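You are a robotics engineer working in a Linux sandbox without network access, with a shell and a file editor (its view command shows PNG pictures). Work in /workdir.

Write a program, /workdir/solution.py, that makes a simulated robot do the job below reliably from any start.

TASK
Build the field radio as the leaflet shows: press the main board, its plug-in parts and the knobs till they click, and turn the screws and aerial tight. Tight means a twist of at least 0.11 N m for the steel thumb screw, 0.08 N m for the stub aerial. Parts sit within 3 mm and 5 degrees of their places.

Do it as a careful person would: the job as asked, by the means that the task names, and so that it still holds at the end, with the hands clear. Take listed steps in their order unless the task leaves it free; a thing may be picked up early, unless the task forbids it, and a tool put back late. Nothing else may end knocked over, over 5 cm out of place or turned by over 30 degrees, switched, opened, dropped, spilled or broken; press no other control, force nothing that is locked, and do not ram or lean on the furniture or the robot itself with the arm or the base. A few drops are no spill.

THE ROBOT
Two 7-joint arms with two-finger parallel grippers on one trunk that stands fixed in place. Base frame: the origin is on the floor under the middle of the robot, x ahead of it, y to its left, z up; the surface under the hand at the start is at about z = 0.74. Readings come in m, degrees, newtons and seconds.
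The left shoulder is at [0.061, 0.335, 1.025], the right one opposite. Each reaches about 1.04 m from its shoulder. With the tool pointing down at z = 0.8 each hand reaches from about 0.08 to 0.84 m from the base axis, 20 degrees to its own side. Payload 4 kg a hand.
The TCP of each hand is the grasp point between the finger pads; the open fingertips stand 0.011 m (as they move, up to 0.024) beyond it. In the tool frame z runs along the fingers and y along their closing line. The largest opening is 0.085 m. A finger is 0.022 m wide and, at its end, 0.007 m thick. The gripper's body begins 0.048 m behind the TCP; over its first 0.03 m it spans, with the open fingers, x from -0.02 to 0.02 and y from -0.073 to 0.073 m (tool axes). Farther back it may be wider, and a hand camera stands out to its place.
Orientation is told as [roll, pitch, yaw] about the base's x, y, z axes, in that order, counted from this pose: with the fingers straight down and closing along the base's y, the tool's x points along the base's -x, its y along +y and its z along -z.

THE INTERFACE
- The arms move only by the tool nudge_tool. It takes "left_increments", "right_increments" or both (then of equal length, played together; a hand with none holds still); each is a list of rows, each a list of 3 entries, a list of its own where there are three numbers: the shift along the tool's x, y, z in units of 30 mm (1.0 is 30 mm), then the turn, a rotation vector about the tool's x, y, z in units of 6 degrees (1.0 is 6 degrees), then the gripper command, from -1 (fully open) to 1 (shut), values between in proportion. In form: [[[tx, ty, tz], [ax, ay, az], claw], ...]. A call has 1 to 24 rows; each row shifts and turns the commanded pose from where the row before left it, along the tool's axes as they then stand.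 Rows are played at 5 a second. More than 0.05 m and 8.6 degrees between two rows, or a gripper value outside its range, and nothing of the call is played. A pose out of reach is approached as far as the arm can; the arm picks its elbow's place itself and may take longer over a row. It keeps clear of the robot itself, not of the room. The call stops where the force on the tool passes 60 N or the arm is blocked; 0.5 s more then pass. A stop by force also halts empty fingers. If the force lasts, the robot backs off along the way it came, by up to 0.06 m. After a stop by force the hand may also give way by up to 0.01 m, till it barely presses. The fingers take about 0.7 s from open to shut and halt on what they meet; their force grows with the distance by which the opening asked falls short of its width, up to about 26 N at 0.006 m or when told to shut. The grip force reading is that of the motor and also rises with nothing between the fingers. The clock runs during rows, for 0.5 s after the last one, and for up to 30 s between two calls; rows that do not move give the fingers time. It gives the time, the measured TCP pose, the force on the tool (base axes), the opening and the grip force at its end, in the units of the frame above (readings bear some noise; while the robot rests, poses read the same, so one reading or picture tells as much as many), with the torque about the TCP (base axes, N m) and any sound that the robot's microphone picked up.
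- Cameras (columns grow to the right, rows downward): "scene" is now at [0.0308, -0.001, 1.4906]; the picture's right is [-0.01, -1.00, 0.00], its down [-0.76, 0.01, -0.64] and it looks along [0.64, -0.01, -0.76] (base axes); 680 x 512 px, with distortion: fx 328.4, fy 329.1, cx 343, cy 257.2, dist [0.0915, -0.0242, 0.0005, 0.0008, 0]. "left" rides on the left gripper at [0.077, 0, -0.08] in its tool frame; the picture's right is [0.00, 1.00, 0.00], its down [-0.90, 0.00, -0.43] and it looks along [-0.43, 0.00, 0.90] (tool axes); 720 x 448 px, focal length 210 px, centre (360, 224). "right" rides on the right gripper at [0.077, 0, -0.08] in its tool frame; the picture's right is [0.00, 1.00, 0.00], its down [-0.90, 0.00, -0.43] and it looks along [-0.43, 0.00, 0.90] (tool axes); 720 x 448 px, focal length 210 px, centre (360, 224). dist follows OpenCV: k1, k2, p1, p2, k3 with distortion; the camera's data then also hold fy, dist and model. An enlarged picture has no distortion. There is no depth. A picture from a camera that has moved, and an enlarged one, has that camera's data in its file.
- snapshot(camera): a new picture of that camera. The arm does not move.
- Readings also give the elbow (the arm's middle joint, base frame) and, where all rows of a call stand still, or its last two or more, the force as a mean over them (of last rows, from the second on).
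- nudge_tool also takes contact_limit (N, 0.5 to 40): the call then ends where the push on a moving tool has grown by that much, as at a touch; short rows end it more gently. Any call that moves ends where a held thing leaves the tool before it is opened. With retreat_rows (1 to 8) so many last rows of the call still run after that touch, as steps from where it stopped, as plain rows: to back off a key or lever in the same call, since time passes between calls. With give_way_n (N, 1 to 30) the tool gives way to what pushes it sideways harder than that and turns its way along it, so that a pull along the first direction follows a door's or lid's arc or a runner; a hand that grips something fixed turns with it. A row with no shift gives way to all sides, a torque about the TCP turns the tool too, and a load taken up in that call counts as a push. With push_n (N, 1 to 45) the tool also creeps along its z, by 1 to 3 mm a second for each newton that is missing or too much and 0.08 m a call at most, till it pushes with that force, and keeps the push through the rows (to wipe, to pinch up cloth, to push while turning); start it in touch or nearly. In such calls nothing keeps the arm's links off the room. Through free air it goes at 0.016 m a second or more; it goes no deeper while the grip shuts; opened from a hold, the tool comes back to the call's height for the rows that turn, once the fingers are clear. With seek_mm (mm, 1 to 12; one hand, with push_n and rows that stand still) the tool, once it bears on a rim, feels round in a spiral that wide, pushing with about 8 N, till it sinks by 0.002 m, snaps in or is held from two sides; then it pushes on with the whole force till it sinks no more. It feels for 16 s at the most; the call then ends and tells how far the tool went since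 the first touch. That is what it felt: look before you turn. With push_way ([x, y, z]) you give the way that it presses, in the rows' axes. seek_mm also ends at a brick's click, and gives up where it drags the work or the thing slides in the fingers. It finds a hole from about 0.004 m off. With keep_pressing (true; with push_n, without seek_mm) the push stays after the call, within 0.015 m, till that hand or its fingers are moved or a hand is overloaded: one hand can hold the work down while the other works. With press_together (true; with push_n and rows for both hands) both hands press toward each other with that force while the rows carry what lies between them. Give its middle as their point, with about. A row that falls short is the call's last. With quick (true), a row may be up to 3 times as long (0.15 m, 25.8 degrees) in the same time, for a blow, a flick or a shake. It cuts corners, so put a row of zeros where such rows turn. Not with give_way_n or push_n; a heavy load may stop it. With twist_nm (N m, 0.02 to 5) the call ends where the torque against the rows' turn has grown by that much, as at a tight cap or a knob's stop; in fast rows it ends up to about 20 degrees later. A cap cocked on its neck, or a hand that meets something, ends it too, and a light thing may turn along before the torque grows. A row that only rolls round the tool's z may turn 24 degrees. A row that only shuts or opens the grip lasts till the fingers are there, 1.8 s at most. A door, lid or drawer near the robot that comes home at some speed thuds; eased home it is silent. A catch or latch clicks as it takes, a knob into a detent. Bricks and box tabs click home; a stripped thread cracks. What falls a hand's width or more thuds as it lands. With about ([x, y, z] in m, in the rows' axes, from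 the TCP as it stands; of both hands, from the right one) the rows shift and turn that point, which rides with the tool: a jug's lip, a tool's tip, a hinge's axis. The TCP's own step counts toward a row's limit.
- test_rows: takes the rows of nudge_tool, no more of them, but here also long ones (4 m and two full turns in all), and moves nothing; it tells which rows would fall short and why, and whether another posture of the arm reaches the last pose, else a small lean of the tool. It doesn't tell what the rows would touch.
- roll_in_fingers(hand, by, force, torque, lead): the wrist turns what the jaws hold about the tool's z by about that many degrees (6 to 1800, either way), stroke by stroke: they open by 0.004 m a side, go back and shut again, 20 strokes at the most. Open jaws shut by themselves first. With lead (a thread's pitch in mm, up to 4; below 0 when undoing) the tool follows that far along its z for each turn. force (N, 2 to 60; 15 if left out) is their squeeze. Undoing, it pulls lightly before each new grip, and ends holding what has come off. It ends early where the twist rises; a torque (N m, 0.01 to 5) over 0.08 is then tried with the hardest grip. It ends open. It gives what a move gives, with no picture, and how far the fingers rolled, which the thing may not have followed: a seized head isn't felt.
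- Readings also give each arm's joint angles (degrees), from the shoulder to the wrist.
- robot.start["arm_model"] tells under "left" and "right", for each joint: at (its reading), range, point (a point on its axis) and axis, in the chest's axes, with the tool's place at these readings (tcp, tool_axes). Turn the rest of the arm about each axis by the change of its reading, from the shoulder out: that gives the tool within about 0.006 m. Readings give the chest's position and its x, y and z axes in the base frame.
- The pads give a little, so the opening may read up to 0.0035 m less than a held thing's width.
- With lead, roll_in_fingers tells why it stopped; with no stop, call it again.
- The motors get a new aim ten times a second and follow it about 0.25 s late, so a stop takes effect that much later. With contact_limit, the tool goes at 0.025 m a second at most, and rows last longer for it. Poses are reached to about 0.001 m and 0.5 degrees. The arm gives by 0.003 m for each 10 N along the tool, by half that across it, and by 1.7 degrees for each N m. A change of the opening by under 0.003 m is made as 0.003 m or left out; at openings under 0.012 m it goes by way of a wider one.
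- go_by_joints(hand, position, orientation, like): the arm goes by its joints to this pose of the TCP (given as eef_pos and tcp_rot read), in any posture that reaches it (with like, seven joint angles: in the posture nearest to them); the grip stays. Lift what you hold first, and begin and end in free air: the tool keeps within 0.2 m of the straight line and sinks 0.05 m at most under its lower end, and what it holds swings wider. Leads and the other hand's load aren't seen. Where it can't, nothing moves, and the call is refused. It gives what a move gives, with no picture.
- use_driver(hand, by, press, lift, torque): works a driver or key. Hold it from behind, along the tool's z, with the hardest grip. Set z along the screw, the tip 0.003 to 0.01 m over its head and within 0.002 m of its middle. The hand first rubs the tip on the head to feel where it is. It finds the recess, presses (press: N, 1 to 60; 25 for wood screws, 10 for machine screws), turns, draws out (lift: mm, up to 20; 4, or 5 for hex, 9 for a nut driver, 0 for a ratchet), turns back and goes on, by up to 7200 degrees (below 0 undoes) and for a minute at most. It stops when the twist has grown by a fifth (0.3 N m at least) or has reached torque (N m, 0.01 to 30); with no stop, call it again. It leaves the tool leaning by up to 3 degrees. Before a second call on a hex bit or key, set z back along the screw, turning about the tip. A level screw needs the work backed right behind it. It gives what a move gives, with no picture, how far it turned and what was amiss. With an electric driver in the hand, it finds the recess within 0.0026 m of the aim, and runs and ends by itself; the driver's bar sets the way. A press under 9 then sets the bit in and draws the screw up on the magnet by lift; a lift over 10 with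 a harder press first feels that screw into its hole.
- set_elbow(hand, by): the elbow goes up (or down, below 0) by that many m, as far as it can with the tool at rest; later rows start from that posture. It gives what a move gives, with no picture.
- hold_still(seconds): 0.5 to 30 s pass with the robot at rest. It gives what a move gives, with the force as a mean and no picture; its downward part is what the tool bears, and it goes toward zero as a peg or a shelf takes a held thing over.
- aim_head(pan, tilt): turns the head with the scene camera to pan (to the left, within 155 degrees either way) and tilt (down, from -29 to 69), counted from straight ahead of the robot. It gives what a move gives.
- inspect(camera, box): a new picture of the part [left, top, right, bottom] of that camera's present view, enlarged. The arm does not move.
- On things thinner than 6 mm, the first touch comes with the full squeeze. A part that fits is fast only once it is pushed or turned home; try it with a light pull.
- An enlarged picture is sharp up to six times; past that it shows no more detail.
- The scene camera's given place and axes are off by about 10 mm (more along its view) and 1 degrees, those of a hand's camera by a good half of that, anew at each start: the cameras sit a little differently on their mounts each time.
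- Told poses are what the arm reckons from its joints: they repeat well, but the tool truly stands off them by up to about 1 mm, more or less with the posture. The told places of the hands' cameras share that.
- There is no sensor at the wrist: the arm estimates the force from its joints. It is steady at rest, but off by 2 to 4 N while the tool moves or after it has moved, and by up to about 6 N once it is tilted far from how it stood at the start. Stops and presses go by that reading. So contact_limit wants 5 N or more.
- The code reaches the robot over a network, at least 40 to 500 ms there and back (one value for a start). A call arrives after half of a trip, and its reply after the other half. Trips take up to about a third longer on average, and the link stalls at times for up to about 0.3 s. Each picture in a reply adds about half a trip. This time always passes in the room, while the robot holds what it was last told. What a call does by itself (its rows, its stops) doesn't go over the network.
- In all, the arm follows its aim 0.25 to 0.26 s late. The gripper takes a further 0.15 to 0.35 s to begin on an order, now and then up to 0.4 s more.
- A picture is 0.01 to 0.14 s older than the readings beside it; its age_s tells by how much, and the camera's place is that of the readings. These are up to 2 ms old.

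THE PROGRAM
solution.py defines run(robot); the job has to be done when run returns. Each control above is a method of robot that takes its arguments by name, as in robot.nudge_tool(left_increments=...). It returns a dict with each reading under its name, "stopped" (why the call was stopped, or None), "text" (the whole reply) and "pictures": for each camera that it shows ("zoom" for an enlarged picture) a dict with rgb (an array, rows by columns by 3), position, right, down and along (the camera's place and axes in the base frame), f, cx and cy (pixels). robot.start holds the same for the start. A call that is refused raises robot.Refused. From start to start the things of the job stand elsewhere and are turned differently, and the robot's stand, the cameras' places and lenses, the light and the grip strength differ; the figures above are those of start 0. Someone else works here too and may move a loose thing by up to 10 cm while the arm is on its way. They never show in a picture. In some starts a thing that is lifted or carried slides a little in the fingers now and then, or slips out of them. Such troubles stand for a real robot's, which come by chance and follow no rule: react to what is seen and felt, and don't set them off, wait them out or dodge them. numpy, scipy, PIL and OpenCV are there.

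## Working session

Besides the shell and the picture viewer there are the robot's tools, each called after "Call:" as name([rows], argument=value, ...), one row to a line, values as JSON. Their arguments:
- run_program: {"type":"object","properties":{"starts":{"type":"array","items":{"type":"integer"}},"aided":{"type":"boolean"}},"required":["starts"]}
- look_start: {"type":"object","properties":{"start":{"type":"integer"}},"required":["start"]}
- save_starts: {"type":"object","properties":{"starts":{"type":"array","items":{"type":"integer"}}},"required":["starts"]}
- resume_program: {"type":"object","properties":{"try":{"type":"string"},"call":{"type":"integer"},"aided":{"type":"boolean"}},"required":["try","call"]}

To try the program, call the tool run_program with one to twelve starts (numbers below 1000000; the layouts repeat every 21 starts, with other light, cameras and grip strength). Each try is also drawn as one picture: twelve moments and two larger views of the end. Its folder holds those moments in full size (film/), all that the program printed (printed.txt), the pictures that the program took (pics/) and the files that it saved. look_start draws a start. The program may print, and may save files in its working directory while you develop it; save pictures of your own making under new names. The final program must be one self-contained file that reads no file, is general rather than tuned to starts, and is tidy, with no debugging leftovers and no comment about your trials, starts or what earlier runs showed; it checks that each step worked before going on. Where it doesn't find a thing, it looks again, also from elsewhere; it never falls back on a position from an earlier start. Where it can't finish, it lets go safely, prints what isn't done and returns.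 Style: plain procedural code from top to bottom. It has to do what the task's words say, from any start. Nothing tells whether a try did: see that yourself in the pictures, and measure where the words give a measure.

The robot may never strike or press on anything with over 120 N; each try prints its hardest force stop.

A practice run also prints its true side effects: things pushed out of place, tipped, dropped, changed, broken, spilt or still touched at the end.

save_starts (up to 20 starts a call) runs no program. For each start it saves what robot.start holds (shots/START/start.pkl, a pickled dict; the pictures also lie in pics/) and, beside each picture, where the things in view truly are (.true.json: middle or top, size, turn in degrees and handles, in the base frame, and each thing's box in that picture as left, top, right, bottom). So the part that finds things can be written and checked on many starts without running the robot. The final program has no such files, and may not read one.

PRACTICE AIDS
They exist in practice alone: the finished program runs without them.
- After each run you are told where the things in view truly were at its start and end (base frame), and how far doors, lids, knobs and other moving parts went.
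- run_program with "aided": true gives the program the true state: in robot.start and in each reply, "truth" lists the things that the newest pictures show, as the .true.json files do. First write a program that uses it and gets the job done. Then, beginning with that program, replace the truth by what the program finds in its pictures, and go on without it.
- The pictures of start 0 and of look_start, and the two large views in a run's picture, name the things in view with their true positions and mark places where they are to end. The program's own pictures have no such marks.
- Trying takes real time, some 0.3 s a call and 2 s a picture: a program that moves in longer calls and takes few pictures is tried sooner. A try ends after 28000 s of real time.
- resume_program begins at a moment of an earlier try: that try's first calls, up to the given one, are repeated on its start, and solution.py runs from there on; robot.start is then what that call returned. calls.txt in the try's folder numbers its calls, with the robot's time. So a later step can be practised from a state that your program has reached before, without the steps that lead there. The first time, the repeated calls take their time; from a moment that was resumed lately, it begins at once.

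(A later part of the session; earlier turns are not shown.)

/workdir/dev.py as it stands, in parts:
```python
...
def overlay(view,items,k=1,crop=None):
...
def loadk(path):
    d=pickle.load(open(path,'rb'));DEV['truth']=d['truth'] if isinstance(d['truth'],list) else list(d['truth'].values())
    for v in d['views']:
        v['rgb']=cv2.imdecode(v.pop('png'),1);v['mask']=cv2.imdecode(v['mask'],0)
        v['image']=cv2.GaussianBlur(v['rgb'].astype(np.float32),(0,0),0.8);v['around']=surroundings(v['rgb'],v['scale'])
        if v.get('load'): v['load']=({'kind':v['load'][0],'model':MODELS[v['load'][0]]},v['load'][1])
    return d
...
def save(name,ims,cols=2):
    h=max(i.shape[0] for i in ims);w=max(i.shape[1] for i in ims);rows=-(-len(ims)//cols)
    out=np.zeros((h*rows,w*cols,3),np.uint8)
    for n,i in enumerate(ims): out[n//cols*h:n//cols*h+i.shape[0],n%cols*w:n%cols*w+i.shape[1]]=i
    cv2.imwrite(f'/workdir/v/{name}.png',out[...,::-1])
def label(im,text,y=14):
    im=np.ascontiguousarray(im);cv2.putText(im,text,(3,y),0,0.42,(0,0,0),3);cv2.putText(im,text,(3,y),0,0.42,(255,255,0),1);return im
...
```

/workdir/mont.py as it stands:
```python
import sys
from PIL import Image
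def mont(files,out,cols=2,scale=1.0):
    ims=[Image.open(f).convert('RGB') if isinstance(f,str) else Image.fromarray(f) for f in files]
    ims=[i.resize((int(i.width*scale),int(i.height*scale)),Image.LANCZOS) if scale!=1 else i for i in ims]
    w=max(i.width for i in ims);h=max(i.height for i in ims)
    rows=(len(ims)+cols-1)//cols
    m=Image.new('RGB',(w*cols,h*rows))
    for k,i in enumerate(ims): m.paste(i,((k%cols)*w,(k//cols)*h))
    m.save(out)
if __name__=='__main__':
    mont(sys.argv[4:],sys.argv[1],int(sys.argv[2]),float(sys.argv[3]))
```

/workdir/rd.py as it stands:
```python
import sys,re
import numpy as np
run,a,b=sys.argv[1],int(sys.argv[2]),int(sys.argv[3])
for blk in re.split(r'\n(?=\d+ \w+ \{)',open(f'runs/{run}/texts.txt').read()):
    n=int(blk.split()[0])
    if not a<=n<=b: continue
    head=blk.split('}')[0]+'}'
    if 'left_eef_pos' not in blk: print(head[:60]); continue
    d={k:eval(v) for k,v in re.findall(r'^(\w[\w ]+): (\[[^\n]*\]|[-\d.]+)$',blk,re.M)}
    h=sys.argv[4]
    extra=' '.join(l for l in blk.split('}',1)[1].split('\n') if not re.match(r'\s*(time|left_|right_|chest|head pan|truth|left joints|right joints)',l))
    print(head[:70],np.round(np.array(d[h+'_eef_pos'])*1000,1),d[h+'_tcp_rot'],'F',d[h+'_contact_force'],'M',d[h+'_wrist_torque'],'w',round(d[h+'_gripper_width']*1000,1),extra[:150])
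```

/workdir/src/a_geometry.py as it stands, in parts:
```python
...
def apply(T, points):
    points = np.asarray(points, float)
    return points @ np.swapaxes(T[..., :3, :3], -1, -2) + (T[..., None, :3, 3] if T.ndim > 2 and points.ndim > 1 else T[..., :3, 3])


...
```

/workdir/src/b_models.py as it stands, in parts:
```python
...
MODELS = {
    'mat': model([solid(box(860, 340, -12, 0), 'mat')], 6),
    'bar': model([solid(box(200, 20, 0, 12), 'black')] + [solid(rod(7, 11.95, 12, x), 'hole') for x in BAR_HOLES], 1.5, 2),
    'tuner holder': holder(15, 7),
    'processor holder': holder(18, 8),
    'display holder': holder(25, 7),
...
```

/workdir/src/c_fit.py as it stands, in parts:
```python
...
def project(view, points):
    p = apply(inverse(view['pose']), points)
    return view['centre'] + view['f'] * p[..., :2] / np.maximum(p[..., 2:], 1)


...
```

View /workdir/v/a.png

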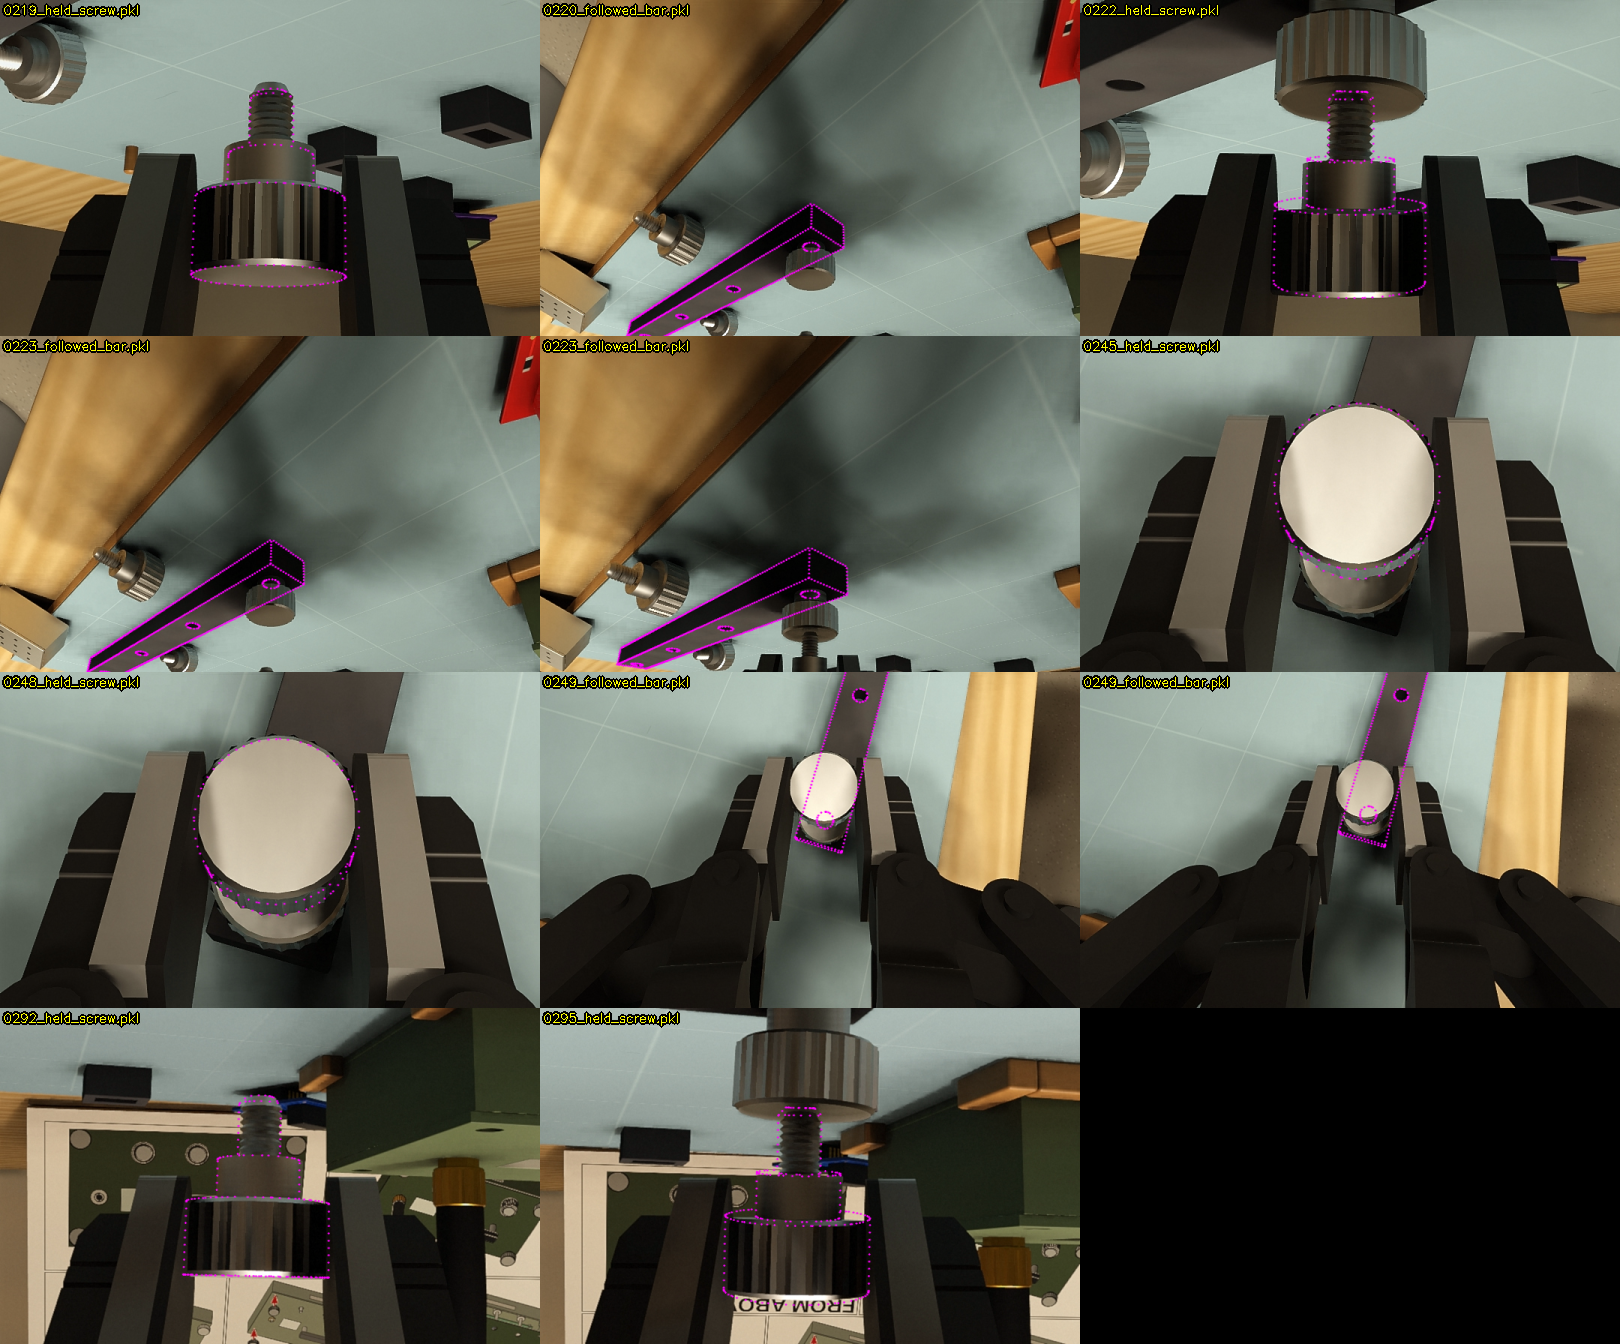

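```bash
cd /workdir && cat src/d_search.py src/d_world.py
```

```text
# ---------------------------------------------------------------- colours

# Log red and log blue over green, counted from the mat's; the least share of that tint that glare leaves;
# its spread; and the range of log brightness against the surroundings.
NEUTRAL = np.array([0.12, -0.06], np.float32)
COLOURS = {'mat': (0, 0, 1, 0.025, -0.9, 0.4), 'wood': (0.28, -0.37, 0.6, 0.045, -0.8, 0.5),
           'black': (0.12, -0.06, 1, 0.08, -3, -0.6), 'hole': (0.05, -0.1, 1, 0.15, -3, -0.5),
           'metal': (0.12, -0.06, 1, 0.05, -0.6, 1.5), 'steel': (0.12, -0.06, 1, 0.06, -1.3, 1.5), 'grey': (0.12, -0.06, 1, 0.06, -1, 0.5),
           'olive': (0.05, -0.33, 0.6, 0.04, -1.2, 0.3), 'screen': (0.03, -0.3, 0.3, 0.04, -0.3, 0.6),
           'green': (-0.42, -0.48, 0.3, 0.07, -0.8, 0.6), 'blue': (-0.35, 0.6, 0.3, 0.11, -1.5, 0.3),
           'purple': (0.52, 0.66, 0.3, 0.1, -1.6, 0.3), 'red': (1.3, -0.2, 0.2, 0.1, -1.4, 0.4),
           'orange': (0.76, -0.8, 0.5, 0.12, -1.2, 0.6), 'brass': (0.43, -0.85, 0.5, 0.1, -0.8, 0.7)}
MATERIALS = list(COLOURS)


def tints(rgb):
    level = np.log(rgb + np.float32(12))
    return level[..., ::2] - level[..., 1:2]


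def mat_tint(rgb):
    """The tint that this camera gives the pale blue mat."""
    found, usual = tints(rgb[::2, ::2][rgb[::2, ::2].min(2) > 50]), np.array([-0.08, -0.01], np.float32)
    for width in (0.09, 0.06, 0.04, 0.03):
        near = np.linalg.norm(found - usual, axis=1) < width
        usual = np.median(found[near], axis=0) if near.any() else usual
    return usual


def surroundings(rgb, scale):
    """The brightness round each pixel."""
    small = cv2.resize(rgb.mean(2).astype(np.uint8), None, fx=0.3 / scale, fy=0.3 / scale, interpolation=cv2.INTER_AREA)
    return cv2.resize(cv2.medianBlur(cv2.copyMakeBorder(small, *[13] * 4, cv2.BORDER_REFLECT), 27)[13:-13, 13:-13], rgb.shape[1::-1])


def colour_maps(rgb, around, cast, materials):
    """For each material, how much each pixel speaks for it rather than for the bare bench."""
    tint, brightness = tints(rgb) - cast - NEUTRAL, np.log((rgb.mean(2) + 12) / (around + 12))

    def likeness(name):
        red, blue, least, spread, darkest, brightest = COLOURS[name]
        pure = np.float32((red, blue)) - NEUTRAL
        share = np.clip(tint @ pure / (pure @ pure + 1e-9), least, 1.4)
        off = np.square(tint - share[..., None] * pure).sum(2) / spread ** 2
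        return np.exp(-0.5 * (off + np.square((brightness - brightness.clip(darkest, brightest)) / 0.2)))

    bench = {name: 3 * likeness(name) for name in ('mat', 'wood')}
    maps = []
    for name in materials:
        other = sum(likely for ground, likely in bench.items() if ground != name)
        mirrored = 0.8 if name in ('metal', 'steel') else 0.2
        maps.append(np.log((likeness(name) + mirrored * other) / (other + 0.2) + 1e-6).clip(-1.5, 1.5))
    return maps


# ---------------------------------------------------------------- searching pictures for models

def sphere(count):
    z = 1 - (2 * np.arange(count) + 1) / count
    a = np.arange(count) * np.pi * (3 - np.sqrt(5))
    return np.c_[np.sqrt(1 - z ** 2) * np.cos(a), np.sqrt(1 - z ** 2) * np.sin(a), z]


SIGHTS = sphere(300)
BINS = 8


def grid(*axes):
    return np.stack(np.meshgrid(*axes, indexing='ij'), -1).reshape(-1, len(axes)).astype(float)


def span(half, step):
    return step * np.arange(-round(half / step), round(half / step) + 1)


def spread_over(weights, count):
    return np.searchsorted(np.cumsum(weights), (np.arange(count) + 0.5) / count * np.sum(weights))


def aspect(m, sight):
    """What a model shows from one side: points, the way a line runs at each, the map that speaks for it, and its weight."""
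    if sight not in m['aspects']:
        eye = m['middle'] + 270 * SIGHTS[sight]
        point, tangent = m['edges'][visible_edges(m, eye), :2].transpose(1, 0, 2)
        across = np.cross(tangent, SIGHTS[sight])
        inside = [hidden_by(m, p + 3 * (p - eye), eye) for p in (point + unit(across), point - unit(across))]
        outward = unit(across) * (1.0 * inside[1] - inside[0])[:, None]
        lengths = m['spacing'] * np.linalg.norm(across, axis=1)
        outline = lengths * (inside[0] != inside[1])
        lengths = outline + (lengths - outline) * min(1, 0.8 * outline.sum() / (np.sum(lengths - outline) + 1))
        areas = visible_faces(m, eye) * (2 * m['spacing']) ** 2
        ribs = areas * m['ribbed']
        count = int(np.clip(1.6 * m['size'].max(), 44, 300))
        i, j, k, n = spread_over(lengths, count), spread_over(ribs, 12), spread_over(outline, count // 2), spread_over(areas, count)
        colour = np.unique(m['materials'], return_inverse=True)[1]
        parts = [(point[i], tangent[i], 0, lengths.sum() / len(i)),
                 (m['faces'][j, 0], Z, BINS, 3 * ribs.sum() / np.sqrt(areas.sum()) / len(j)),
                 (point[k] + 3 * outward[k], 0, 2 * BINS, 0.4 * outline.sum() / len(k)),
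                 (m['dots'], 0, 2 * BINS + 1, 6.0 * ~hidden_by(m, m['dots'], eye) * (SIGHTS[sight, 2] > 0.3)),
                 (m['faces'][n, 0], 0, 2 * BINS + 2 + colour[n], 3 * np.sqrt(areas.sum()) / count)]
        columns = [(p, np.zeros_like(p) + way, np.zeros(len(p), int) + layer, np.zeros(len(p), np.float32) + np.float32(weight))
                   for p, way, layer, weight in parts]
        m['aspects'][sight] = [np.concatenate(column) for column in zip(*columns)]
    return m['aspects'][sight]


def blank(view, solids, T, margin=0.0):
    """Marks the pixels that these solids cover as telling nothing."""
    for s in solids:
        outline = cv2.convexHull(project(view, apply(T, s['hull'].points)).clip(-9999, 9999).round().astype(np.int32))
        cv2.fillConvexPoly(view['mask'], outline, 1)
        cv2.polylines(view['mask'], [outline], True, 1, int(2 * margin) + 1)


def scale_at(view, point):
    """Pixels per mm."""
    return view['f'] / max(apply(inverse(view['pose']), point)[2], 30)


def edge_maps(image, width):
    """For each of some directions, how clear an edge runs within width pixels; then the same for a grain of many lines."""
    gx, gy = (cv2.Sobel(cv2.GaussianBlur(image, (0, 0), 0.6), -1, *d, scale=1 / 8) for d in ((1, 0), (0, 1)))
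    xx, xy, yy = (np.einsum('ijk,ijk->ij', a, b) for a, b in ((gx, gx), (gx, gy), (gy, gy)))
    a = np.arange(BINS, dtype=np.float32)[:, None, None] * np.float32(np.pi / BINS)
    across = np.sqrt((yy * np.cos(a) ** 2 - xy * np.sin(2 * a) + xx * np.sin(a) ** 2).clip(0))
    contrast = np.square((across - np.roll(across, BINS // 2, 0)).clip(0) / (image.mean(2) + 30))
    disc = cv2.getStructuringElement(cv2.MORPH_ELLIPSE, (width, width))
    maps = [cv2.dilate(c / (c + 0.05 ** 2), disc) for c in contrast]
    grain = [cv2.blur(c / (c + 0.02 ** 2), (7, 7)) for c in contrast]
    return [e - 0.2 - 0.5 * cv2.blur(e, (3 * width + 8,) * 2) for e in maps] + [(3 * g - 0.5).clip(max=1) for g in grain]


def dot_map(image, scale, width):
    """How clear a small round spot lies within width pixels."""
    level = np.log(cv2.GaussianBlur(image.mean(2), (0, 0), 0.55 * scale) + 30)
    xx, xy, yy = (cv2.Sobel(level, -1, *d, scale=scale ** 2 / 4) for d in ((2, 0), (1, 1), (0, 2)))
    weaker = np.square((np.abs(xx + yy) / 2 - np.hypot((xx - yy) / 2, xy)).clip(0))
    return cv2.dilate(weaker / (weaker + 0.05 ** 2), np.ones((width, width))) - 0.3


def corner_map(image):
    """Where edges of several directions meet, as they do on things but not in the wood's grain."""
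    level = np.log(cv2.GaussianBlur(image, (0, 0), 0.6) + 30)
    gx, gy = (cv2.Sobel(level, -1, *d, scale=1 / 8) for d in ((1, 0), (0, 1)))
    xx, xy, yy = (cv2.GaussianBlur(np.sum(a * b, 2), (0, 0), 4) for a, b in ((gx, gx), (gx, gy), (gy, gy)))
    weaker = np.sqrt(((xx + yy) / 2 - np.hypot((xx - yy) / 2, xy)).clip(0))
    return (weaker / 0.025 - 0.5).clip(-0.5, 1.5)


def window(view, corner, size, zoom):
    """Part of a picture, made smaller: its colours, the brightness round them, and which pixels tell something."""
    layers = np.dstack([view['rgb'], view['around']])
    (left, top), (w, h) = corner, np.round(size / zoom).astype(int)
    place = np.float32([[1, 0, -left], [0, 1, -top]])
    part = cv2.resize(cv2.warpAffine(layers, place, (w, h), flags=cv2.INTER_NEAREST, borderMode=cv2.BORDER_REPLICATE),
                      tuple(size), interpolation=cv2.INTER_AREA).astype(np.float32)
    mask = cv2.warpAffine(view['mask'], place, (w, h), flags=cv2.INTER_NEAREST, borderValue=1)
    return np.ascontiguousarray(part[..., :3]), part[..., 3], cv2.resize(mask, tuple(size)) == 0


def oddness(m, poses):
    """From 0 where a model lies in a way that is usual for it, to 1 far from any such way."""
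    tilt = angle_between(poses[:, :3, 2], Z)
    return (np.abs(tilt[:, None] - m['usual']).min(1) / 45).clip(max=1)


def scores(views, m, poses, offsets=np.zeros((1, 3)), slack=0.5):
    """How well each of the poses, moved by each of the offsets, accounts for the pictures, within some slack (mm)."""
    total = np.zeros((len(poses), len(offsets)), np.float32)
    middle = apply(poses, m['middle']).mean(0)
    for view in views:
        zoom = min(1.0, max(2.0 if m['ribbed'].any() else 1.0, 1 / slack) / scale_at(view, middle))
        sights, which = np.unique((unit(apply(inverse(poses), view['pose'][:3, 3]) - m['middle']) @ SIGHTS.T).argmax(1), return_inverse=True)
        points, ways, layers, weights = (np.array(a)[which] for a in zip(*(aspect(m, sight) for sight in sights)))
        uv = project(view, apply(poses, points))
        along = project(view, apply(poses, points + ways)) - uv
        layers = layers + np.round(np.arctan2(along[..., 1], along[..., 0]) / np.pi * BINS).astype(int) % BINS
        moves = np.round((project(view, middle + offsets) - project(view, middle)) * zoom).astype(int)
        margin = (np.abs(moves).max() + 8) / zoom
        uv = uv.clip(-margin, np.add(view['mask'].shape[::-1], margin))
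        corner = np.floor(uv.min((0, 1)) - margin)
        w, h = size = np.ceil((uv.max((0, 1)) + margin - corner) * zoom).astype(int)
        rgb, around, telling = window(view, corner, size, zoom)
        scale = zoom * scale_at(view, middle)
        width = 2 * round(slack * scale) + 1
        colours = colour_maps(rgb, around, view['cast'], np.unique(m['materials']))
        halo = -np.max(colours, 0).clip(0)
        maps = (np.array(edge_maps(rgb, width) + [halo, dot_map(rgb, scale, width)] + colours, np.float32) * telling).ravel()
        u, v = np.moveaxis(((uv - corner + 0.5) * zoom).astype(int), -1, 0)
        cells = (layers * h + v) * w + u
        steps, which = np.unique(moves @ (1, w), return_inverse=True)
        total += np.stack([np.einsum('ij,ij->i', maps.take(cells + step), weights) for step in steps], 1)[:, which]
    return total / len(views) * (1 - 0.15 * oddness(m, poses))[:, None]


def apart(m, A, poses):
    """How far a model's corners lie apart at two poses, on average, after allowing for its symmetry."""
    points = m['corners'][::1 + len(m['corners']) // 12]
    twins = apply(A @ spin(np.arange(m['fold']) * 360 / m['fold']), points)
    return np.linalg.norm(apply(poses, points)[..., None, :, :] - twins, axis=-1).mean(-1).min(-1)


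def best_of(views, m, poses, offsets, slack, count, distinct):
    """The best few poses of a search, no two of them alike."""
    table = scores(views, m, poses, offsets, slack)
    i, j = np.unravel_index(np.argsort(-table, axis=None)[:60 * count], table.shape)
    found, kept = pose(offsets[j]) @ poses[i], []
    while len(found) and len(kept) < count:
        kept.append(found[0])
        found = found[apart(m, found[0], found) > distinct]
    return np.array(kept)


def polish(views, m, poses, spread):
    """Fits the model from each of the poses; gives the best fit and its score."""
    fits = np.array([refine(views, m, T, spread, (1.6, 1, 0.6)) for T in poses])
    merit = np.mean([scores([view], m, fits, grid(span(1, 0.5), span(1, 0.5), [0])).max(1) for view in views], 0)
    return fits[merit.argmax()], merit.max()


def attitudes(m, upright=False):
    """Every way the model may lie, evenly spaced, with its middle over the origin and its lowest point on z = 0."""
    ups = grid(*[range(-2, 3)] * 3)
    ups = unit(ups[(np.abs(ups).max(1) == 2) & (np.degrees(np.arctan2(ups[:, 1], ups[:, 0])) % 360 < 360 / m['fold'])])
    if m['fold'] == ROUND:
        ups = apply(turn(np.outer(np.arange(0, 181, 15), Y)), Z)
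    yaws = np.arange(0, 360, 15 if m['size'][0] < 100 else 3)
    poses = (spin(yaws)[:, None] @ swing(Z[None] if upright else ups, Z) @ pose(-m['middle'])).reshape(-1, 4, 4)
    return pose(-np.outer(apply(poses, m['corners'])[..., 2].min(1), Z)) @ poses


def views_of(views, point, count=2):
    """The views that show the surroundings of a point best, each from a place of its own."""
    def worth(view):
        return shown(view, project(view, point + grid(span(16, 8), span(16, 8), [0]))).sum() * scale_at(view, point) ** 0.1

    chosen = []
    for view in sorted(views, key=worth, reverse=True):
        if worth(view) > 8 and all(gap(view['pose'], other['pose'])[0] > 5 for other in chosen):
            chosen.append(view)
    return chosen[:count]


def plan_view(views, material, height, lowest=-1.5, cell=2.0):
    """From above: how much each place at this height looks like a material; 0 where it wasn't seen."""
    corner, size = PLAN_CORNER, (PLAN_SIZE[0] // 2, PLAN_SIZE[1] // 2)
    total, seen = np.zeros((2, *size), np.float32)
    ground = np.array([(0, 0), (0, 100), (100, 0), (100, 100)], np.float32)
    for view in views:
        if 'colours' not in view:
            zoom = min(1.0, 0.8 / view['scale'])
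            rgb, around, _ = window(view, (0, 0), np.round(np.multiply(view['mask'].shape[::-1], zoom)).astype(int), zoom)
            view['colours'] = dict(zip(MATERIALS, np.float16(colour_maps(rgb, around, view['cast'], MATERIALS))))
            view['colours']['corners'] = corner_map(rgb)
        likely = cv2.resize(np.float32(view['colours'][material]).clip(lowest), view['mask'].shape[::-1])
        near = view['pose'][:3, 3] + view['pose'][:3, 2] * 100
        spots = ground + np.float32((near[:2] - corner) / cell - 50)
        uv = project(view, np.c_[corner + cell * spots, np.full(4, height)])
        to_plan = cv2.getPerspectiveTransform(np.float32(uv), spots[:, ::-1].copy())
        telling = np.float32(view['mask'] == 0)
        total += cv2.warpPerspective(likely * telling, to_plan, size[::-1])
        seen += cv2.warpPerspective(telling, to_plan, size[::-1])
    return total / np.maximum(seen, 1)


def peaks(plan, width, count, least=0.1):
    """The cells where a plan, evened out over some width, is highest."""
    even = cv2.GaussianBlur(plan.clip(0), (0, 0), width / 3)
    top = np.argwhere((even == cv2.dilate(even, np.ones((int(width) | 1,) * 2, np.uint8))) & (even > least))
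    return top[np.argsort(-even[tuple(top.T)])[:count]]


def home_in(views, m, T, reach):
    """The pose of a large upright thing that stands within reach (mm) of T, and its score."""
    for step in (reach / 7, max(1.0, reach / 20), 1.0):
        ray = unit(T[:3, 3] - views[0]['pose'][:3, 3])
        poses = (pose(np.outer(span(min(8 * step, 20), min(2 * step, 5)), ray))[:, None] @ T @ spin(span(1.8 * step, 0.6 * step))).reshape(-1, 4, 4)
        found = best_of(views, m, poses, grid(span(7 * step, step), span(7 * step, step), [0]), step, 4, 2)
        T = found[0]
    return polish(views, m, found, (3, 3, 5, 2, 2, 2))


# ---------------------------------------------------------------- the relief: how high things stand, per square mm

TABLE = 740
PLAN_CORNER = np.array([250, -800])
PLAN_SIZE = (850, 1750)


def cells_of(points):
    cell = (np.asarray(points)[..., :2] - PLAN_CORNER + 0.5).astype(int)
    return cell[..., 0].clip(0, PLAN_SIZE[0] - 1), cell[..., 1].clip(0, PLAN_SIZE[1] - 1)


def clearance(relief, points):
    """How far the lowest of the points stays above the relief."""
    return (points[..., 2] - relief[cells_of(points)]).min(-1)


def upright_crossing(planes, xy):
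    """The heights between which plumb lines run inside a convex shape."""
    slope = np.where(np.abs(planes[:, 2]) < 1e-6, 1e-6, planes[:, 2])
    z = -(xy @ planes[:, :2].T + planes[:, 3]) / slope
    return np.where(slope < 0, z, -np.inf).max(1), np.where(slope > 0, z, np.inf).min(1)


def imprint(m, T):
    """The cells under a model, with the height of its top over each."""
    parts = []
    for s, (outer, inner, _, _) in zip(m['solids'], m['shapes']):
        corners = apply(T, s['hull'].points)[:, :2]
        xy = grid(*(np.arange(np.floor(low), high + 1) for low, high in zip(corners.min(0), corners.max(0))))
        bottom, top = upright_crossing(outer @ inverse(T) - (0, 0, 0, 0.3), xy)
        if inner is not None:
            floor, rim = upright_crossing(inner @ inverse(T) + (0, 0, 0, 0.2), xy)
            top = np.where((floor < rim) & (rim > top - 0.7), floor - 0.6, top)
        parts.append(np.c_[xy, top][top > bottom])
    points = np.vstack(parts)
    return cells_of(points), points[:, 2].astype(np.float32) - 0.3


def new_thing(kind, T):
    thing = {'kind': kind, 'model': MODELS[kind], 'seat': None, 'fast': False, 'sure': False, 'last seen': None,
             'misses': 0, 'troubles': 0}
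    put(thing, T)
    return thing


def put(thing, T):
    """Notes where a thing is; None while it is in a hand or lost."""
    thing['pose'] = T
    thing['imprint'] = None if T is None else imprint(thing['model'], T)


def lose(thing, point):
    """Notes that a thing is no longer where it was, but may be near a point."""
    put(thing, None)
    thing.update({'last seen': point, 'seat': None, 'fast': False, 'sure': False})


def middle_of(thing):
    return apply(thing['pose'], thing['model']['middle'])


def standing(job, *but):
    return [thing for thing in job['things'] if thing['pose'] is not None and not any(thing is other for other in but)]


def named(job, kind):
    return [thing for thing in job['things'] if thing['kind'] == kind]


def fitted(job):
    return [thing for thing in job['things'] if thing['seat'] is not None]


def loose(job):
    return [thing for thing in job['things'] if thing['seat'] is None]


def relief_of(job, *but):
    relief = job['ground'].copy()
    for thing in standing(job, *but):
        np.maximum.at(relief, *thing['imprint'])
    return relief


def padded(relief, by):
    return cv2.dilate(relief, cv2.getStructuringElement(cv2.MORPH_ELLIPSE, (2 * by + 1,) * 2))


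def update_relief(job):
    job['padded relief'] = padded(np.maximum(relief_of(job), job['ground'] + 12), 12)
```

```bash
cd /workdir && cat src/f_scene.py | sed -n '95,305p'; cat src/c_fit.py; python rd.py 014_start13 134 152 left
```

```text
    points, middle = apply(T, m['faces'][:, 0]), apply(T, m['middle'])
    for thing in standing(job):
        other, local = thing['model'], apply(inverse(thing['pose']), points)
        if np.linalg.norm(middle_of(thing) - middle) < np.linalg.norm(other['size'] + m['size']) / 2:
            large = other['size'].max() > 100
            if np.mean(inside(other, local, 0.3) if large else depth_in(planes_of(ConvexHull(other['corners'])), local) > -0.5) > 0.2:
                return True
    return any(kind == other and np.linalg.norm(middle - place) < 10 for other, place in job['mistaken'])


def lost(job, kind):
    held = [load[0] for load in job['held'].values() if load]
    return [thing for thing in named(job, kind) if thing['pose'] is None and not any(thing is other for other in held)]


def missing(job, kind):
    return COUNTS.get(kind, 1) - len(named(job, kind)) + len(lost(job, kind))


def note(job, kind, T):
    if not lost(job, kind):
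        job['things'].append(new_thing(kind, None))
    thing = lost(job, kind)[0]
    put(thing, T)
    return thing


def locate(job, views, on_radio=False):
    """Finds in the views those things whose places aren't known."""
    for view in views:
        mask_fingers(view)
        for thing in standing(job, *fitted(job) * on_radio):
            blank(view, thing['model']['solids'], thing['pose'])
    fits = {}
    for least, spare in ((0.6, 4), (0.3, 8)):
        for group in GROUPS:
            kinds = [kind for kind in group if missing(job, kind) and not (on_radio and kind not in SEATS)]
            found = []
            for kind in kinds:
                alike = sum(missing(job, other) for other in kinds if SIGNS[other] == SIGNS[kind])
                for spot in spots_for(job, views, kind, alike + alike // 2 + spare * (1 + on_radio), on_radio):
                    if (kind, *spot) not in fits:
                        fits[kind, *spot] = fit_at(job, views, kind, spot)
                    found.append((*fits[kind, *spot], kind))
            for T, score, kind in sorted(found, key=lambda item: -item[1] / CLEAR[item[2]]):
                if score > least * CLEAR[kind] and missing(job, kind) and not unlikely(job, kind, T):
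                    note(job, kind, T)
                    log('located', kind, round(score), apply(T, MODELS[kind]['middle']).round(), round(float(angle_between(T[:3, 2], Z)))) #dev
                    for view in views:
                        blank(view, MODELS[kind]['solids'], T)
            job['dbg'] = job.get('dbg', []) + found #dev
    update_relief(job)


# ---------------------------------------------------------------- calibrating the hand cameras on the case

MOUNT_SPREAD = np.array([4, 4, 7, 0.5, 0.5, 0.5])
ARM_SPREAD = np.array([0.3, 0.3, 0.3, 0.05, 0.05, 0.05])
CASE_POINTS = box(200, 100, 3, 36)
PAD_POINTS = box(22, 85, -20, 8)


def remounted(view, error):
    return {**view, 'pose': view['tool'] @ MOUNT @ error}


def sighting(view, T, points):
    """Where a view shows these points of a fitted model, and how finely."""
    return project(view, apply(T, points)), scale_at(view, T[:3, 3])


def mount_from(views, sightings, case, fingers=None):
    """The camera's mounting error and the case's pose that agree best with the sightings of the case and the pads."""
    def misfit(x):
        error, T, slips = step_of(x[:6]), case @ step_of(x[6:12]), x[12:].reshape(-1, 6)
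        parts = [x[:6] / MOUNT_SPREAD, [(T[2, 3] - TABLE - 12) / 3], T[:2, 2] / 0.002, np.ravel(slips / ARM_SPREAD)]
        for view, slip, (uv, scale) in zip(views, slips, sightings):
            truly = remounted({**view, 'tool': view['tool'] @ step_of(slip)}, error)
            parts.append(np.ravel(project(truly, apply(T, CASE_POINTS)) - uv) / scale / 0.25)
        if fingers:
            view, (uv, scale) = fingers
            parts.append(np.ravel(project(remounted(view, error), apply(view['tool'], PAD_POINTS)) - uv) / scale / 0.2)
        return np.concatenate(parts)

    x = least_squares(misfit, np.zeros(12 + 6 * len(views)), loss='soft_l1').x
    return step_of(x[:6]), case @ step_of(x[6:12])


def fit_pads(view):
    view = {**view, 'mask': np.zeros_like(view['mask'])}
    pads, tool = model(pad_solids(view['opening'])), view['tool']
    ray = unit(tool[:3, 3] - view['pose'][:3, 3])
    poses = (pose(np.outer(span(4.5, 0.75), ray))[:, None] @ tool @ spin(span(1.5, 0.5))).reshape(-1, 4, 4)
    rough = best_of([view], pads, poses, grid(span(4, 0.5), span(4, 0.5), [0]) @ view['pose'][:3, :3].T, 0.4, 5, 0.8)
    return view, sighting(view, best_fit([view], pads, [tool, *rough], (1, 1, 1, 0.5, 0.5, 0.5), (0.6, 0.4, 0.4)), PAD_POINTS)


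def calibrate(views, fingers, case):
    """The mounting error of a hand's camera and the pose of the case, from views of the case and one of the open pads."""
    m, spread = MODELS['case'], (2, 2, 3, 1, 1, 1)
    fits = [settle([view], m, home_in([view], m, case, 28)[0], spread) for view in views]
    sightings = [sighting(view, T, CASE_POINTS) for view, T in zip(views, fits)]
    error, case = mount_from(views, sightings, case)
    for _ in range(2):
        pads = fit_pads(remounted(fingers, error))
        moved = [remounted(view, error) for view in views]
        fits = [best_fit([new], m, [case, new['pose'] @ inverse(old['pose']) @ T], spread) for old, new, T in zip(views, moved, fits)]
        views = moved
        error, case = mount_from(views, [sighting(view, T, CASE_POINTS) for view, T in zip(views, fits)], case, pads)
    log('calibrated', [round(support([remounted(view, error)], m, case, 0.4), 2) for view in views], [round(support([view], m, T, 0.4), 2) for view, T in zip(views, fits)]) #dev
    return error, case


# ---------------------------------------------------------------- the survey

def wide_picture(job, hand, shot=None):
    shot = shot or call(job, 'snapshot', camera=hand)['pictures'][hand]
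    return view_of(job, hand, shot, np.r_[camera_pose(shot)[:2, 3], TABLE])


def aim(job, hand, eye, tilt, yaw=180):
    """Puts the camera at the eye, with the fingers turned by a yaw and pointing ahead by some tilt."""
    axes = turn((0, -tilt, 0)) @ spin(yaw) @ DOWN
    take_turn(job, hand)
    set_claw(job, hand, 85)
    travel(job, hand, pose(eye - apply(axes, MOUNT[:3, 3])) @ axes)


def find_case(job):
    """Maps the bench and finds the case on it, roughly."""
    views = [wide_picture(job, hand, job['now'].get('pictures', {}).get(hand)) for hand in HANDS]
    for side in (100, 300, 0, None):
        mat = find_mat(views)
        if mat is not None:
            lay_ground(job, views, mat)
            fits = [fit_at(job, [view], 'case', spot) for view in views for spot in spots_for(job, [view], 'case', 3)]
            T, score = max(fits, key=lambda fit: fit[1], default=(None, 0))
            keep('find_case', views, fits=fits) #dev
            if score > 0.4 * CLEAR['case']:
                return views, T
        if side is None:
            raise Trouble('the case is not to be seen')
        views = []
        for hand in HANDS:
            aim(job, hand, (520, SIDE[hand] * side, 1150), 35)
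            views.append(wide_picture(job, hand))


def calibrate_on(job, hand, case):
    """Learns how a hand's camera is mounted by viewing the case from three sides; gives the case's pose."""
    middle, points = case[:3, 3], apply(case, box(230, 130, 0, 40))
    eyes = [(middle + apply(spin(way), (away, 0, 215)), away / 100) for way in range(0, 360, 45) for away in (90, 160, 240)]
    before = look(job, hand, eyes, points, 100)
    aim(job, hand, middle + (-90, 50 * SIDE[hand], 260), 20)
    front, fingers = picture(job, hand, points), picture(job, hand, apply(tool_of(job, hand), box(30, 110, -35, 20)))
    views = [view for view in (front, before, look(job, hand, eyes, points, -100)) if view]
    case = max((home_in([front], MODELS['case'], case @ spin(way), 28) for way in (0, 180)), key=lambda fit: fit[1])[0]
    job['lens'][hand]['error'], case = calibrate(views, fingers, case)
    keep('calibrate', views + [fingers], case=case, error=job['lens'][hand]['error']) #dev
    return case


def strips(job, hand, middle=0.0, width=1000.0):
    """Close views, from two sides, of that part of a band across the bench which lies on the hand's side."""
    x, y, z = job['mat'][:3, 3]
    views = []
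    for ahead, tilt, stagger, order in ((-150, 0, 0.5, 1), (65, 15, 0, -1)):
        lanes = y + 185 * (np.arange(-3, 4) + (stagger + 0.3 * job['searches']) % 1)
        lanes = lanes[(np.abs(lanes - y - middle) < width / 2) & ((lanes > 0) == (hand == 'left'))]
        for lane in sorted(lanes, key=lambda lane: order * abs(lane)):
            aim(job, hand, (x + ahead, lane + 40 * SIDE[hand], z + 285), tilt, -90 * SIDE[hand])
            views += [picture(job, hand, (x, lane, z) + box(250, 205, 0, 0, half)) for half in (-105, 115)]
    return views


def survey(job):
    job['things'].clear()
    wide, rough = find_case(job)
    case = note(job, 'case', rough)
    job['ground'] = np.maximum(job['ground'], TABLE + 90)
    update_relief(job)
    views = []
    for hand in HANDS:
        put(case, calibrate_on(job, hand, case['pose']))
        wide = [remounted(view, job['lens'][view['hand']]['error']) for view in wide] + [wide_picture(job, hand)]
        views += strips(job, hand)
    level = case['pose'][2, 3]
    mat = home_in(wide[-2:], MODELS['mat'], pose((*job['mat'][:2, 3], level), job['mat'][:3, :3]), 14)[0]
    lay_ground(job, wide + views, shift(*mat[:2, 3], level) @ spin(rotvec_of(mat)[2]))
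    case['seat'], job['radio'] = pose(), case['model']
    locate(job, views)
    keep('survey', wide + views, mat=job['mat'], case=case['pose']) #dev


def search(job, kind):
    """Looks for a missing thing: round where it was last seen, then all over the bench."""
    last = [thing['last seen'] for thing in lost(job, kind) if thing['last seen'] is not None]
    case = named(job, 'case')[0]['pose'][:3, 3]
    for point in last[:1] + [None]:
        job['searches'] += 1
        band = (0, 1150) if point is None else (point[1] - job['mat'][1, 3], 400)
        views = [view for hand in HANDS for view in strips(job, hand, *band)]
        keep('search', views, kind=kind, state=state_of(job)) #dev
        count = missing(job, kind)
        locate(job, views)
        if missing(job, kind) == count and (point is None or abs(point[1] - case[1]) < 200):
            locate(job, views, on_radio=True)
        if missing(job, kind) < count:
            return
    job['mistaken'].clear()
    raise Trouble(f'the {kind} is not to be seen')


# ---------------------------------------------------------------- fitting models to pictures

def project(view, points):
    p = apply(inverse(view['pose']), points)
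    return view['centre'] + view['f'] * p[..., :2] / np.maximum(p[..., 2:], 1)


def in_picture(view, uv, margin=0):
    h, w = view['image'].shape[:2]
    return (uv[..., 0] >= margin) & (uv[..., 0] < w - 1 - margin) & (uv[..., 1] >= margin) & (uv[..., 1] < h - 1 - margin)


def shown(view, uv):
    """Which of these pixels lie in the picture and are not masked."""
    result = in_picture(view, uv, 4)
    result[result] = view['mask'][tuple(uv[result].round().astype(int).T[::-1])] == 0
    return result


def match_edges(view, m, T, reach):
    """For the model's visible edge points, the likeliest edge in the picture within reach (mm) across them."""
    i = np.flatnonzero(visible_edges(m, apply(inverse(T), view['pose'][:3, 3])))
    points = apply(T, m['edges'][i, 0])
    uv = project(view, points)
    seen = shown(view, uv)
    for screen, place in view.get('screens', ()):
        seen[seen] = ~hidden_by(screen, apply(inverse(place), points[seen]), apply(inverse(place), view['pose'][:3, 3]))
    i, points, uv = i[seen], points[seen], uv[seen]
    if not len(i):
        return None
    scale = view['f'] / np.linalg.norm(points - view['pose'][:3, 3], axis=1).mean()
    along = project(view, points + 0.1 * m['edges'][i, 1] @ T[:3, :3].T) - uv
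    length = np.linalg.norm(along, axis=1) / (0.1 * scale)
    along = unit(along)
    normal = along[:, ::-1] * [1, -1]
    reach = max(reach * scale, 2.0)
    steps = np.arange(-int(reach) - 2, int(reach) + 3)
    grid = uv[:, None, None] + steps[:, None, None] * normal[:, None, None] + np.array([-1.5, 0, 1.5])[:, None] * along[:, None, None]
    grid = grid.reshape(len(i), -1, 2).astype(np.float32)
    strips = cv2.remap(view['image'], grid[..., 0], grid[..., 1], cv2.INTER_LINEAR, borderMode=cv2.BORDER_REPLICATE)
    strips = strips.reshape(len(i), len(steps), 3, 3)
    profile = strips.mean(2)
    across = np.linalg.norm(profile[:, 2:] - profile[:, :-2], axis=2) / 2
    sideways = np.linalg.norm(strips[:, 1:-1, 2] - strips[:, 1:-1, 0], axis=2) / 3
    contrast = (across - sideways).clip(0) / (profile[:, 1:-1].mean(2) + 30)
    left, mid, right = across[:, :-2], across[:, 1:-1], across[:, 2:]
    strength = contrast[:, 1:-1] / (contrast[:, 1:-1] + 0.04) * ((mid >= left) & (mid > right))
    k = (strength * np.exp(-0.5 * (steps[2:-2] / (0.7 * reach)) ** 2)).argmax(1)
    rows = np.arange(len(i))
    left, mid, right = left[rows, k], mid[rows, k], right[rows, k]
    offset = steps[2:-2][k] + (0.5 * (left - right) / np.minimum(left - 2 * mid + right, -1e-6)).clip(-1, 1)
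    return {'index': i, 'normal': normal, 'target': uv + normal * offset[:, None], 'scale': scale,
            'offset': offset / scale, 'length': length, 'weight': strength[rows, k] ** 2 * length}


def edge_errors(view, m, T, match):
    uv = project(view, apply(T, m['edges'][match['index'], 0]))
    return np.sum((uv - match['target']) * match['normal'], 1) / match['scale']


def refine(views, m, T, spread, reaches, axes=np.eye(3)):
    """The pose near T whose edges fit the pictures best; spread says how far it may go along and about the axes."""
    frame, prior, x = pose(apply(T, m['middle']), axes), 1 / np.square(spread), np.zeros(6)

    def moved(x):
        return frame @ step_of(x) @ inverse(frame) @ T

    def errors(x, matches):
        return np.concatenate([edge_errors(view, m, moved(x), match) for view, match in matches])

    for reach in reaches:
        matches = [(view, match) for view in views if (match := match_edges(view, m, moved(x), reach))]
        if not matches:
            break
        e = errors(x, matches)
        J = np.stack([(errors(x + d, matches) - e) / 0.01 for d in 0.01 * np.eye(6)], 1)
        weight, dx = np.concatenate([match['weight'] for _, match in matches]), np.zeros(6)
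        for width in (0.6, 0.4, 0.3, 0.25):
            w = weight / (1 + ((e + J @ dx) / (width * reach)) ** 2) ** 2 / reach ** 2
            dx = -np.linalg.solve(J.T @ (J * w[:, None]) + np.diag(prior), J.T @ (w * e) + prior * x)
        x = x + dx
    return moved(x)


def support(views, m, T, reach=0.5):
    """The share of the model's visible edges that the pictures bear out."""
    matches = [match for view in views if (match := match_edges(view, m, T, reach))]
    found = sum(np.sum(match['length'] * (match['weight'] > 0.1 * match['length'])
                       * (np.abs(match['offset']) < max(0.7 * reach, 1.2 / match['scale']))) for match in matches)
    return found / max(sum(match['length'].sum() for match in matches), 1)


def best_fit(views, m, starts, spread, reaches=(1.2, 0.8, 0.5, 0.4)):
    """Of the fits from these poses, that which the pictures bear out best."""
    return max((refine(views, m, T, spread, reaches) for T in starts), key=lambda T: support(views, m, T, 0.4))


def settle(views, m, T, spread):
    """Shakes a fit loose from edges that it has caught by mistake."""
    jolts = np.r_[np.eye(6), -np.eye(6)] * np.minimum(spread, (1.2, 1.2, 2, 1, 1, 1))
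    jolts = jolts[np.abs(jolts).max(1) > 0.35]
    for _ in range(2):
        frame = pose(apply(T, m['middle']))
        rivals = np.array([frame @ step_of(jolt) @ inverse(frame) @ T for jolt in jolts])
        fit = best_fit(views, m, [T, *rivals], spread, (0.8, 0.5, 0.4))
        T, moved = fit, gap(fit, T)[0]
        if moved < 0.3:
            break
    return T
134 nudge_tool {} [748.7 104.7 825.8] [-0.7, 8.6, 162.0] F [-1.3, 1.5, -0.8] M [-0.14, -0.12, -0.09] w 84.8 
135 inspect {'camera': 'left', 'box': [207, 129, 385, 240]}
136 test_rows {}
137 nudge_tool {} [798.2 130.1 847.8] [0.4, 8.6, 162.1] F [-1.8, 1.1, 0.9] M [-0.3, -0.46, 0.04] w 28.3 
138 nudge_tool {'contact_limit': 10} [797.9 128.7 783.8] [0.6, 8.1, 162.1] F [-1.0, 0.6, 0.9] M [-0.16, -0.24, 0.06] w 28.3 
139 nudge_tool {} [797.9 128.8 784. ] [0.6, 8.1, 162.1] F [-0.6, 1.2, 0.4] M [-0.26, -0.21, 0.01] w 20.8 
140 nudge_tool {} [797.9 128.7 784. ] [0.6, 8.1, 162.1] F [-0.8, 0.9, 0.7] M [-0.22, -0.22, 0.02] w 29.3 
141 nudge_tool {} [797.7 129.2 824.5] [0.5, 8.1, 162.1] F [-3.9, -0.6, -0.1] M [0.04, -0.63, 0.04] w 29.3 
142 test_rows {}
143 nudge_tool {} [773.4 178.5 824.3] [0.7, 8.5, 162.0] F [-2.1, 0.8, -1.4] M [-0.17, -0.51, 0.16] w 85.2 
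144 inspect {'camera': 'left', 'box': [325, 130, 506, 242]}
145 nudge_tool {} [749.8 104.1 825.3] [0.5, 8.5, 162.0] F [-2.4, 1.2, -1.3] M [-0.08, -0.37, 0.03] w 85.2 
146 inspect {'camera': 'left', 'box': [203, 131, 382, 243]}
147 test_rows {}
148 nudge_tool {} [800.5 127.4 851. ] [-0.5, 9.1, 162.2] F [-1.1, 0.4, 2.6] M [-0.11, -0.3, -0.09] w 28.8 
149 nudge_tool {'contact_limit': 10} [800.8 126.9 782.5] [-0.5, 8.7, 161.7] F [-3.4, -1.3, -0.7] M [0.2, -0.67, 0.3] w 28.8 
150 nudge_tool {} [800.9 126.9 782.8] [-0.5, 8.7, 161.7] F [-3.1, -0.8, -0.3] M [0.11, -0.61, 0.3] w 21.1 
151 nudge_tool {} [800.9 126.9 782.8] [-0.5, 8.7, 161.7] F [-3.0, -0.6, -0.3] M [0.09, -0.61, 0.29] w 28.8 
152 nudge_tool {} [801.  127.9 823.3] [-0.5, 8.8, 161.8] F [-1.6, -0.6, -1.2] M [0.06, -0.39, 0.04] w 28.8 
```

```bash
cd /workdir && export OMP_NUM_THREADS=1 OPENBLAS_NUM_THREADS=1 && cat > t51.py <<'E'
from dev import *
import sys
ims=[]
for a in sys.argv[1:]:
    run,n=a.split(':')
    f=glob.glob(f'runs/014_start{run}/k/{int(n):04d}_*')[0]; d=loadk(f)
    for v in d['views']:
        m=MODELS.get(d['kind'])
        c=project(v,apply(d['T'],m['middle'])).astype(int); x=np.clip(c[0]-190,0,340); y=np.clip(c[1]-150,0,148)
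        ims.append(label(v['rgb'][y:y+300,x:x+380],os.path.basename(f)))
        ims.append(overlay(v,[(m,d['T']),(m,d['before'])])[y:y+300,x:x+380])
save('a',ims,4)
E
python t51.py 13:204 13:218 13:294 13:313 13:233 13:199 1:215 13:371
```

```text
(no output)
```

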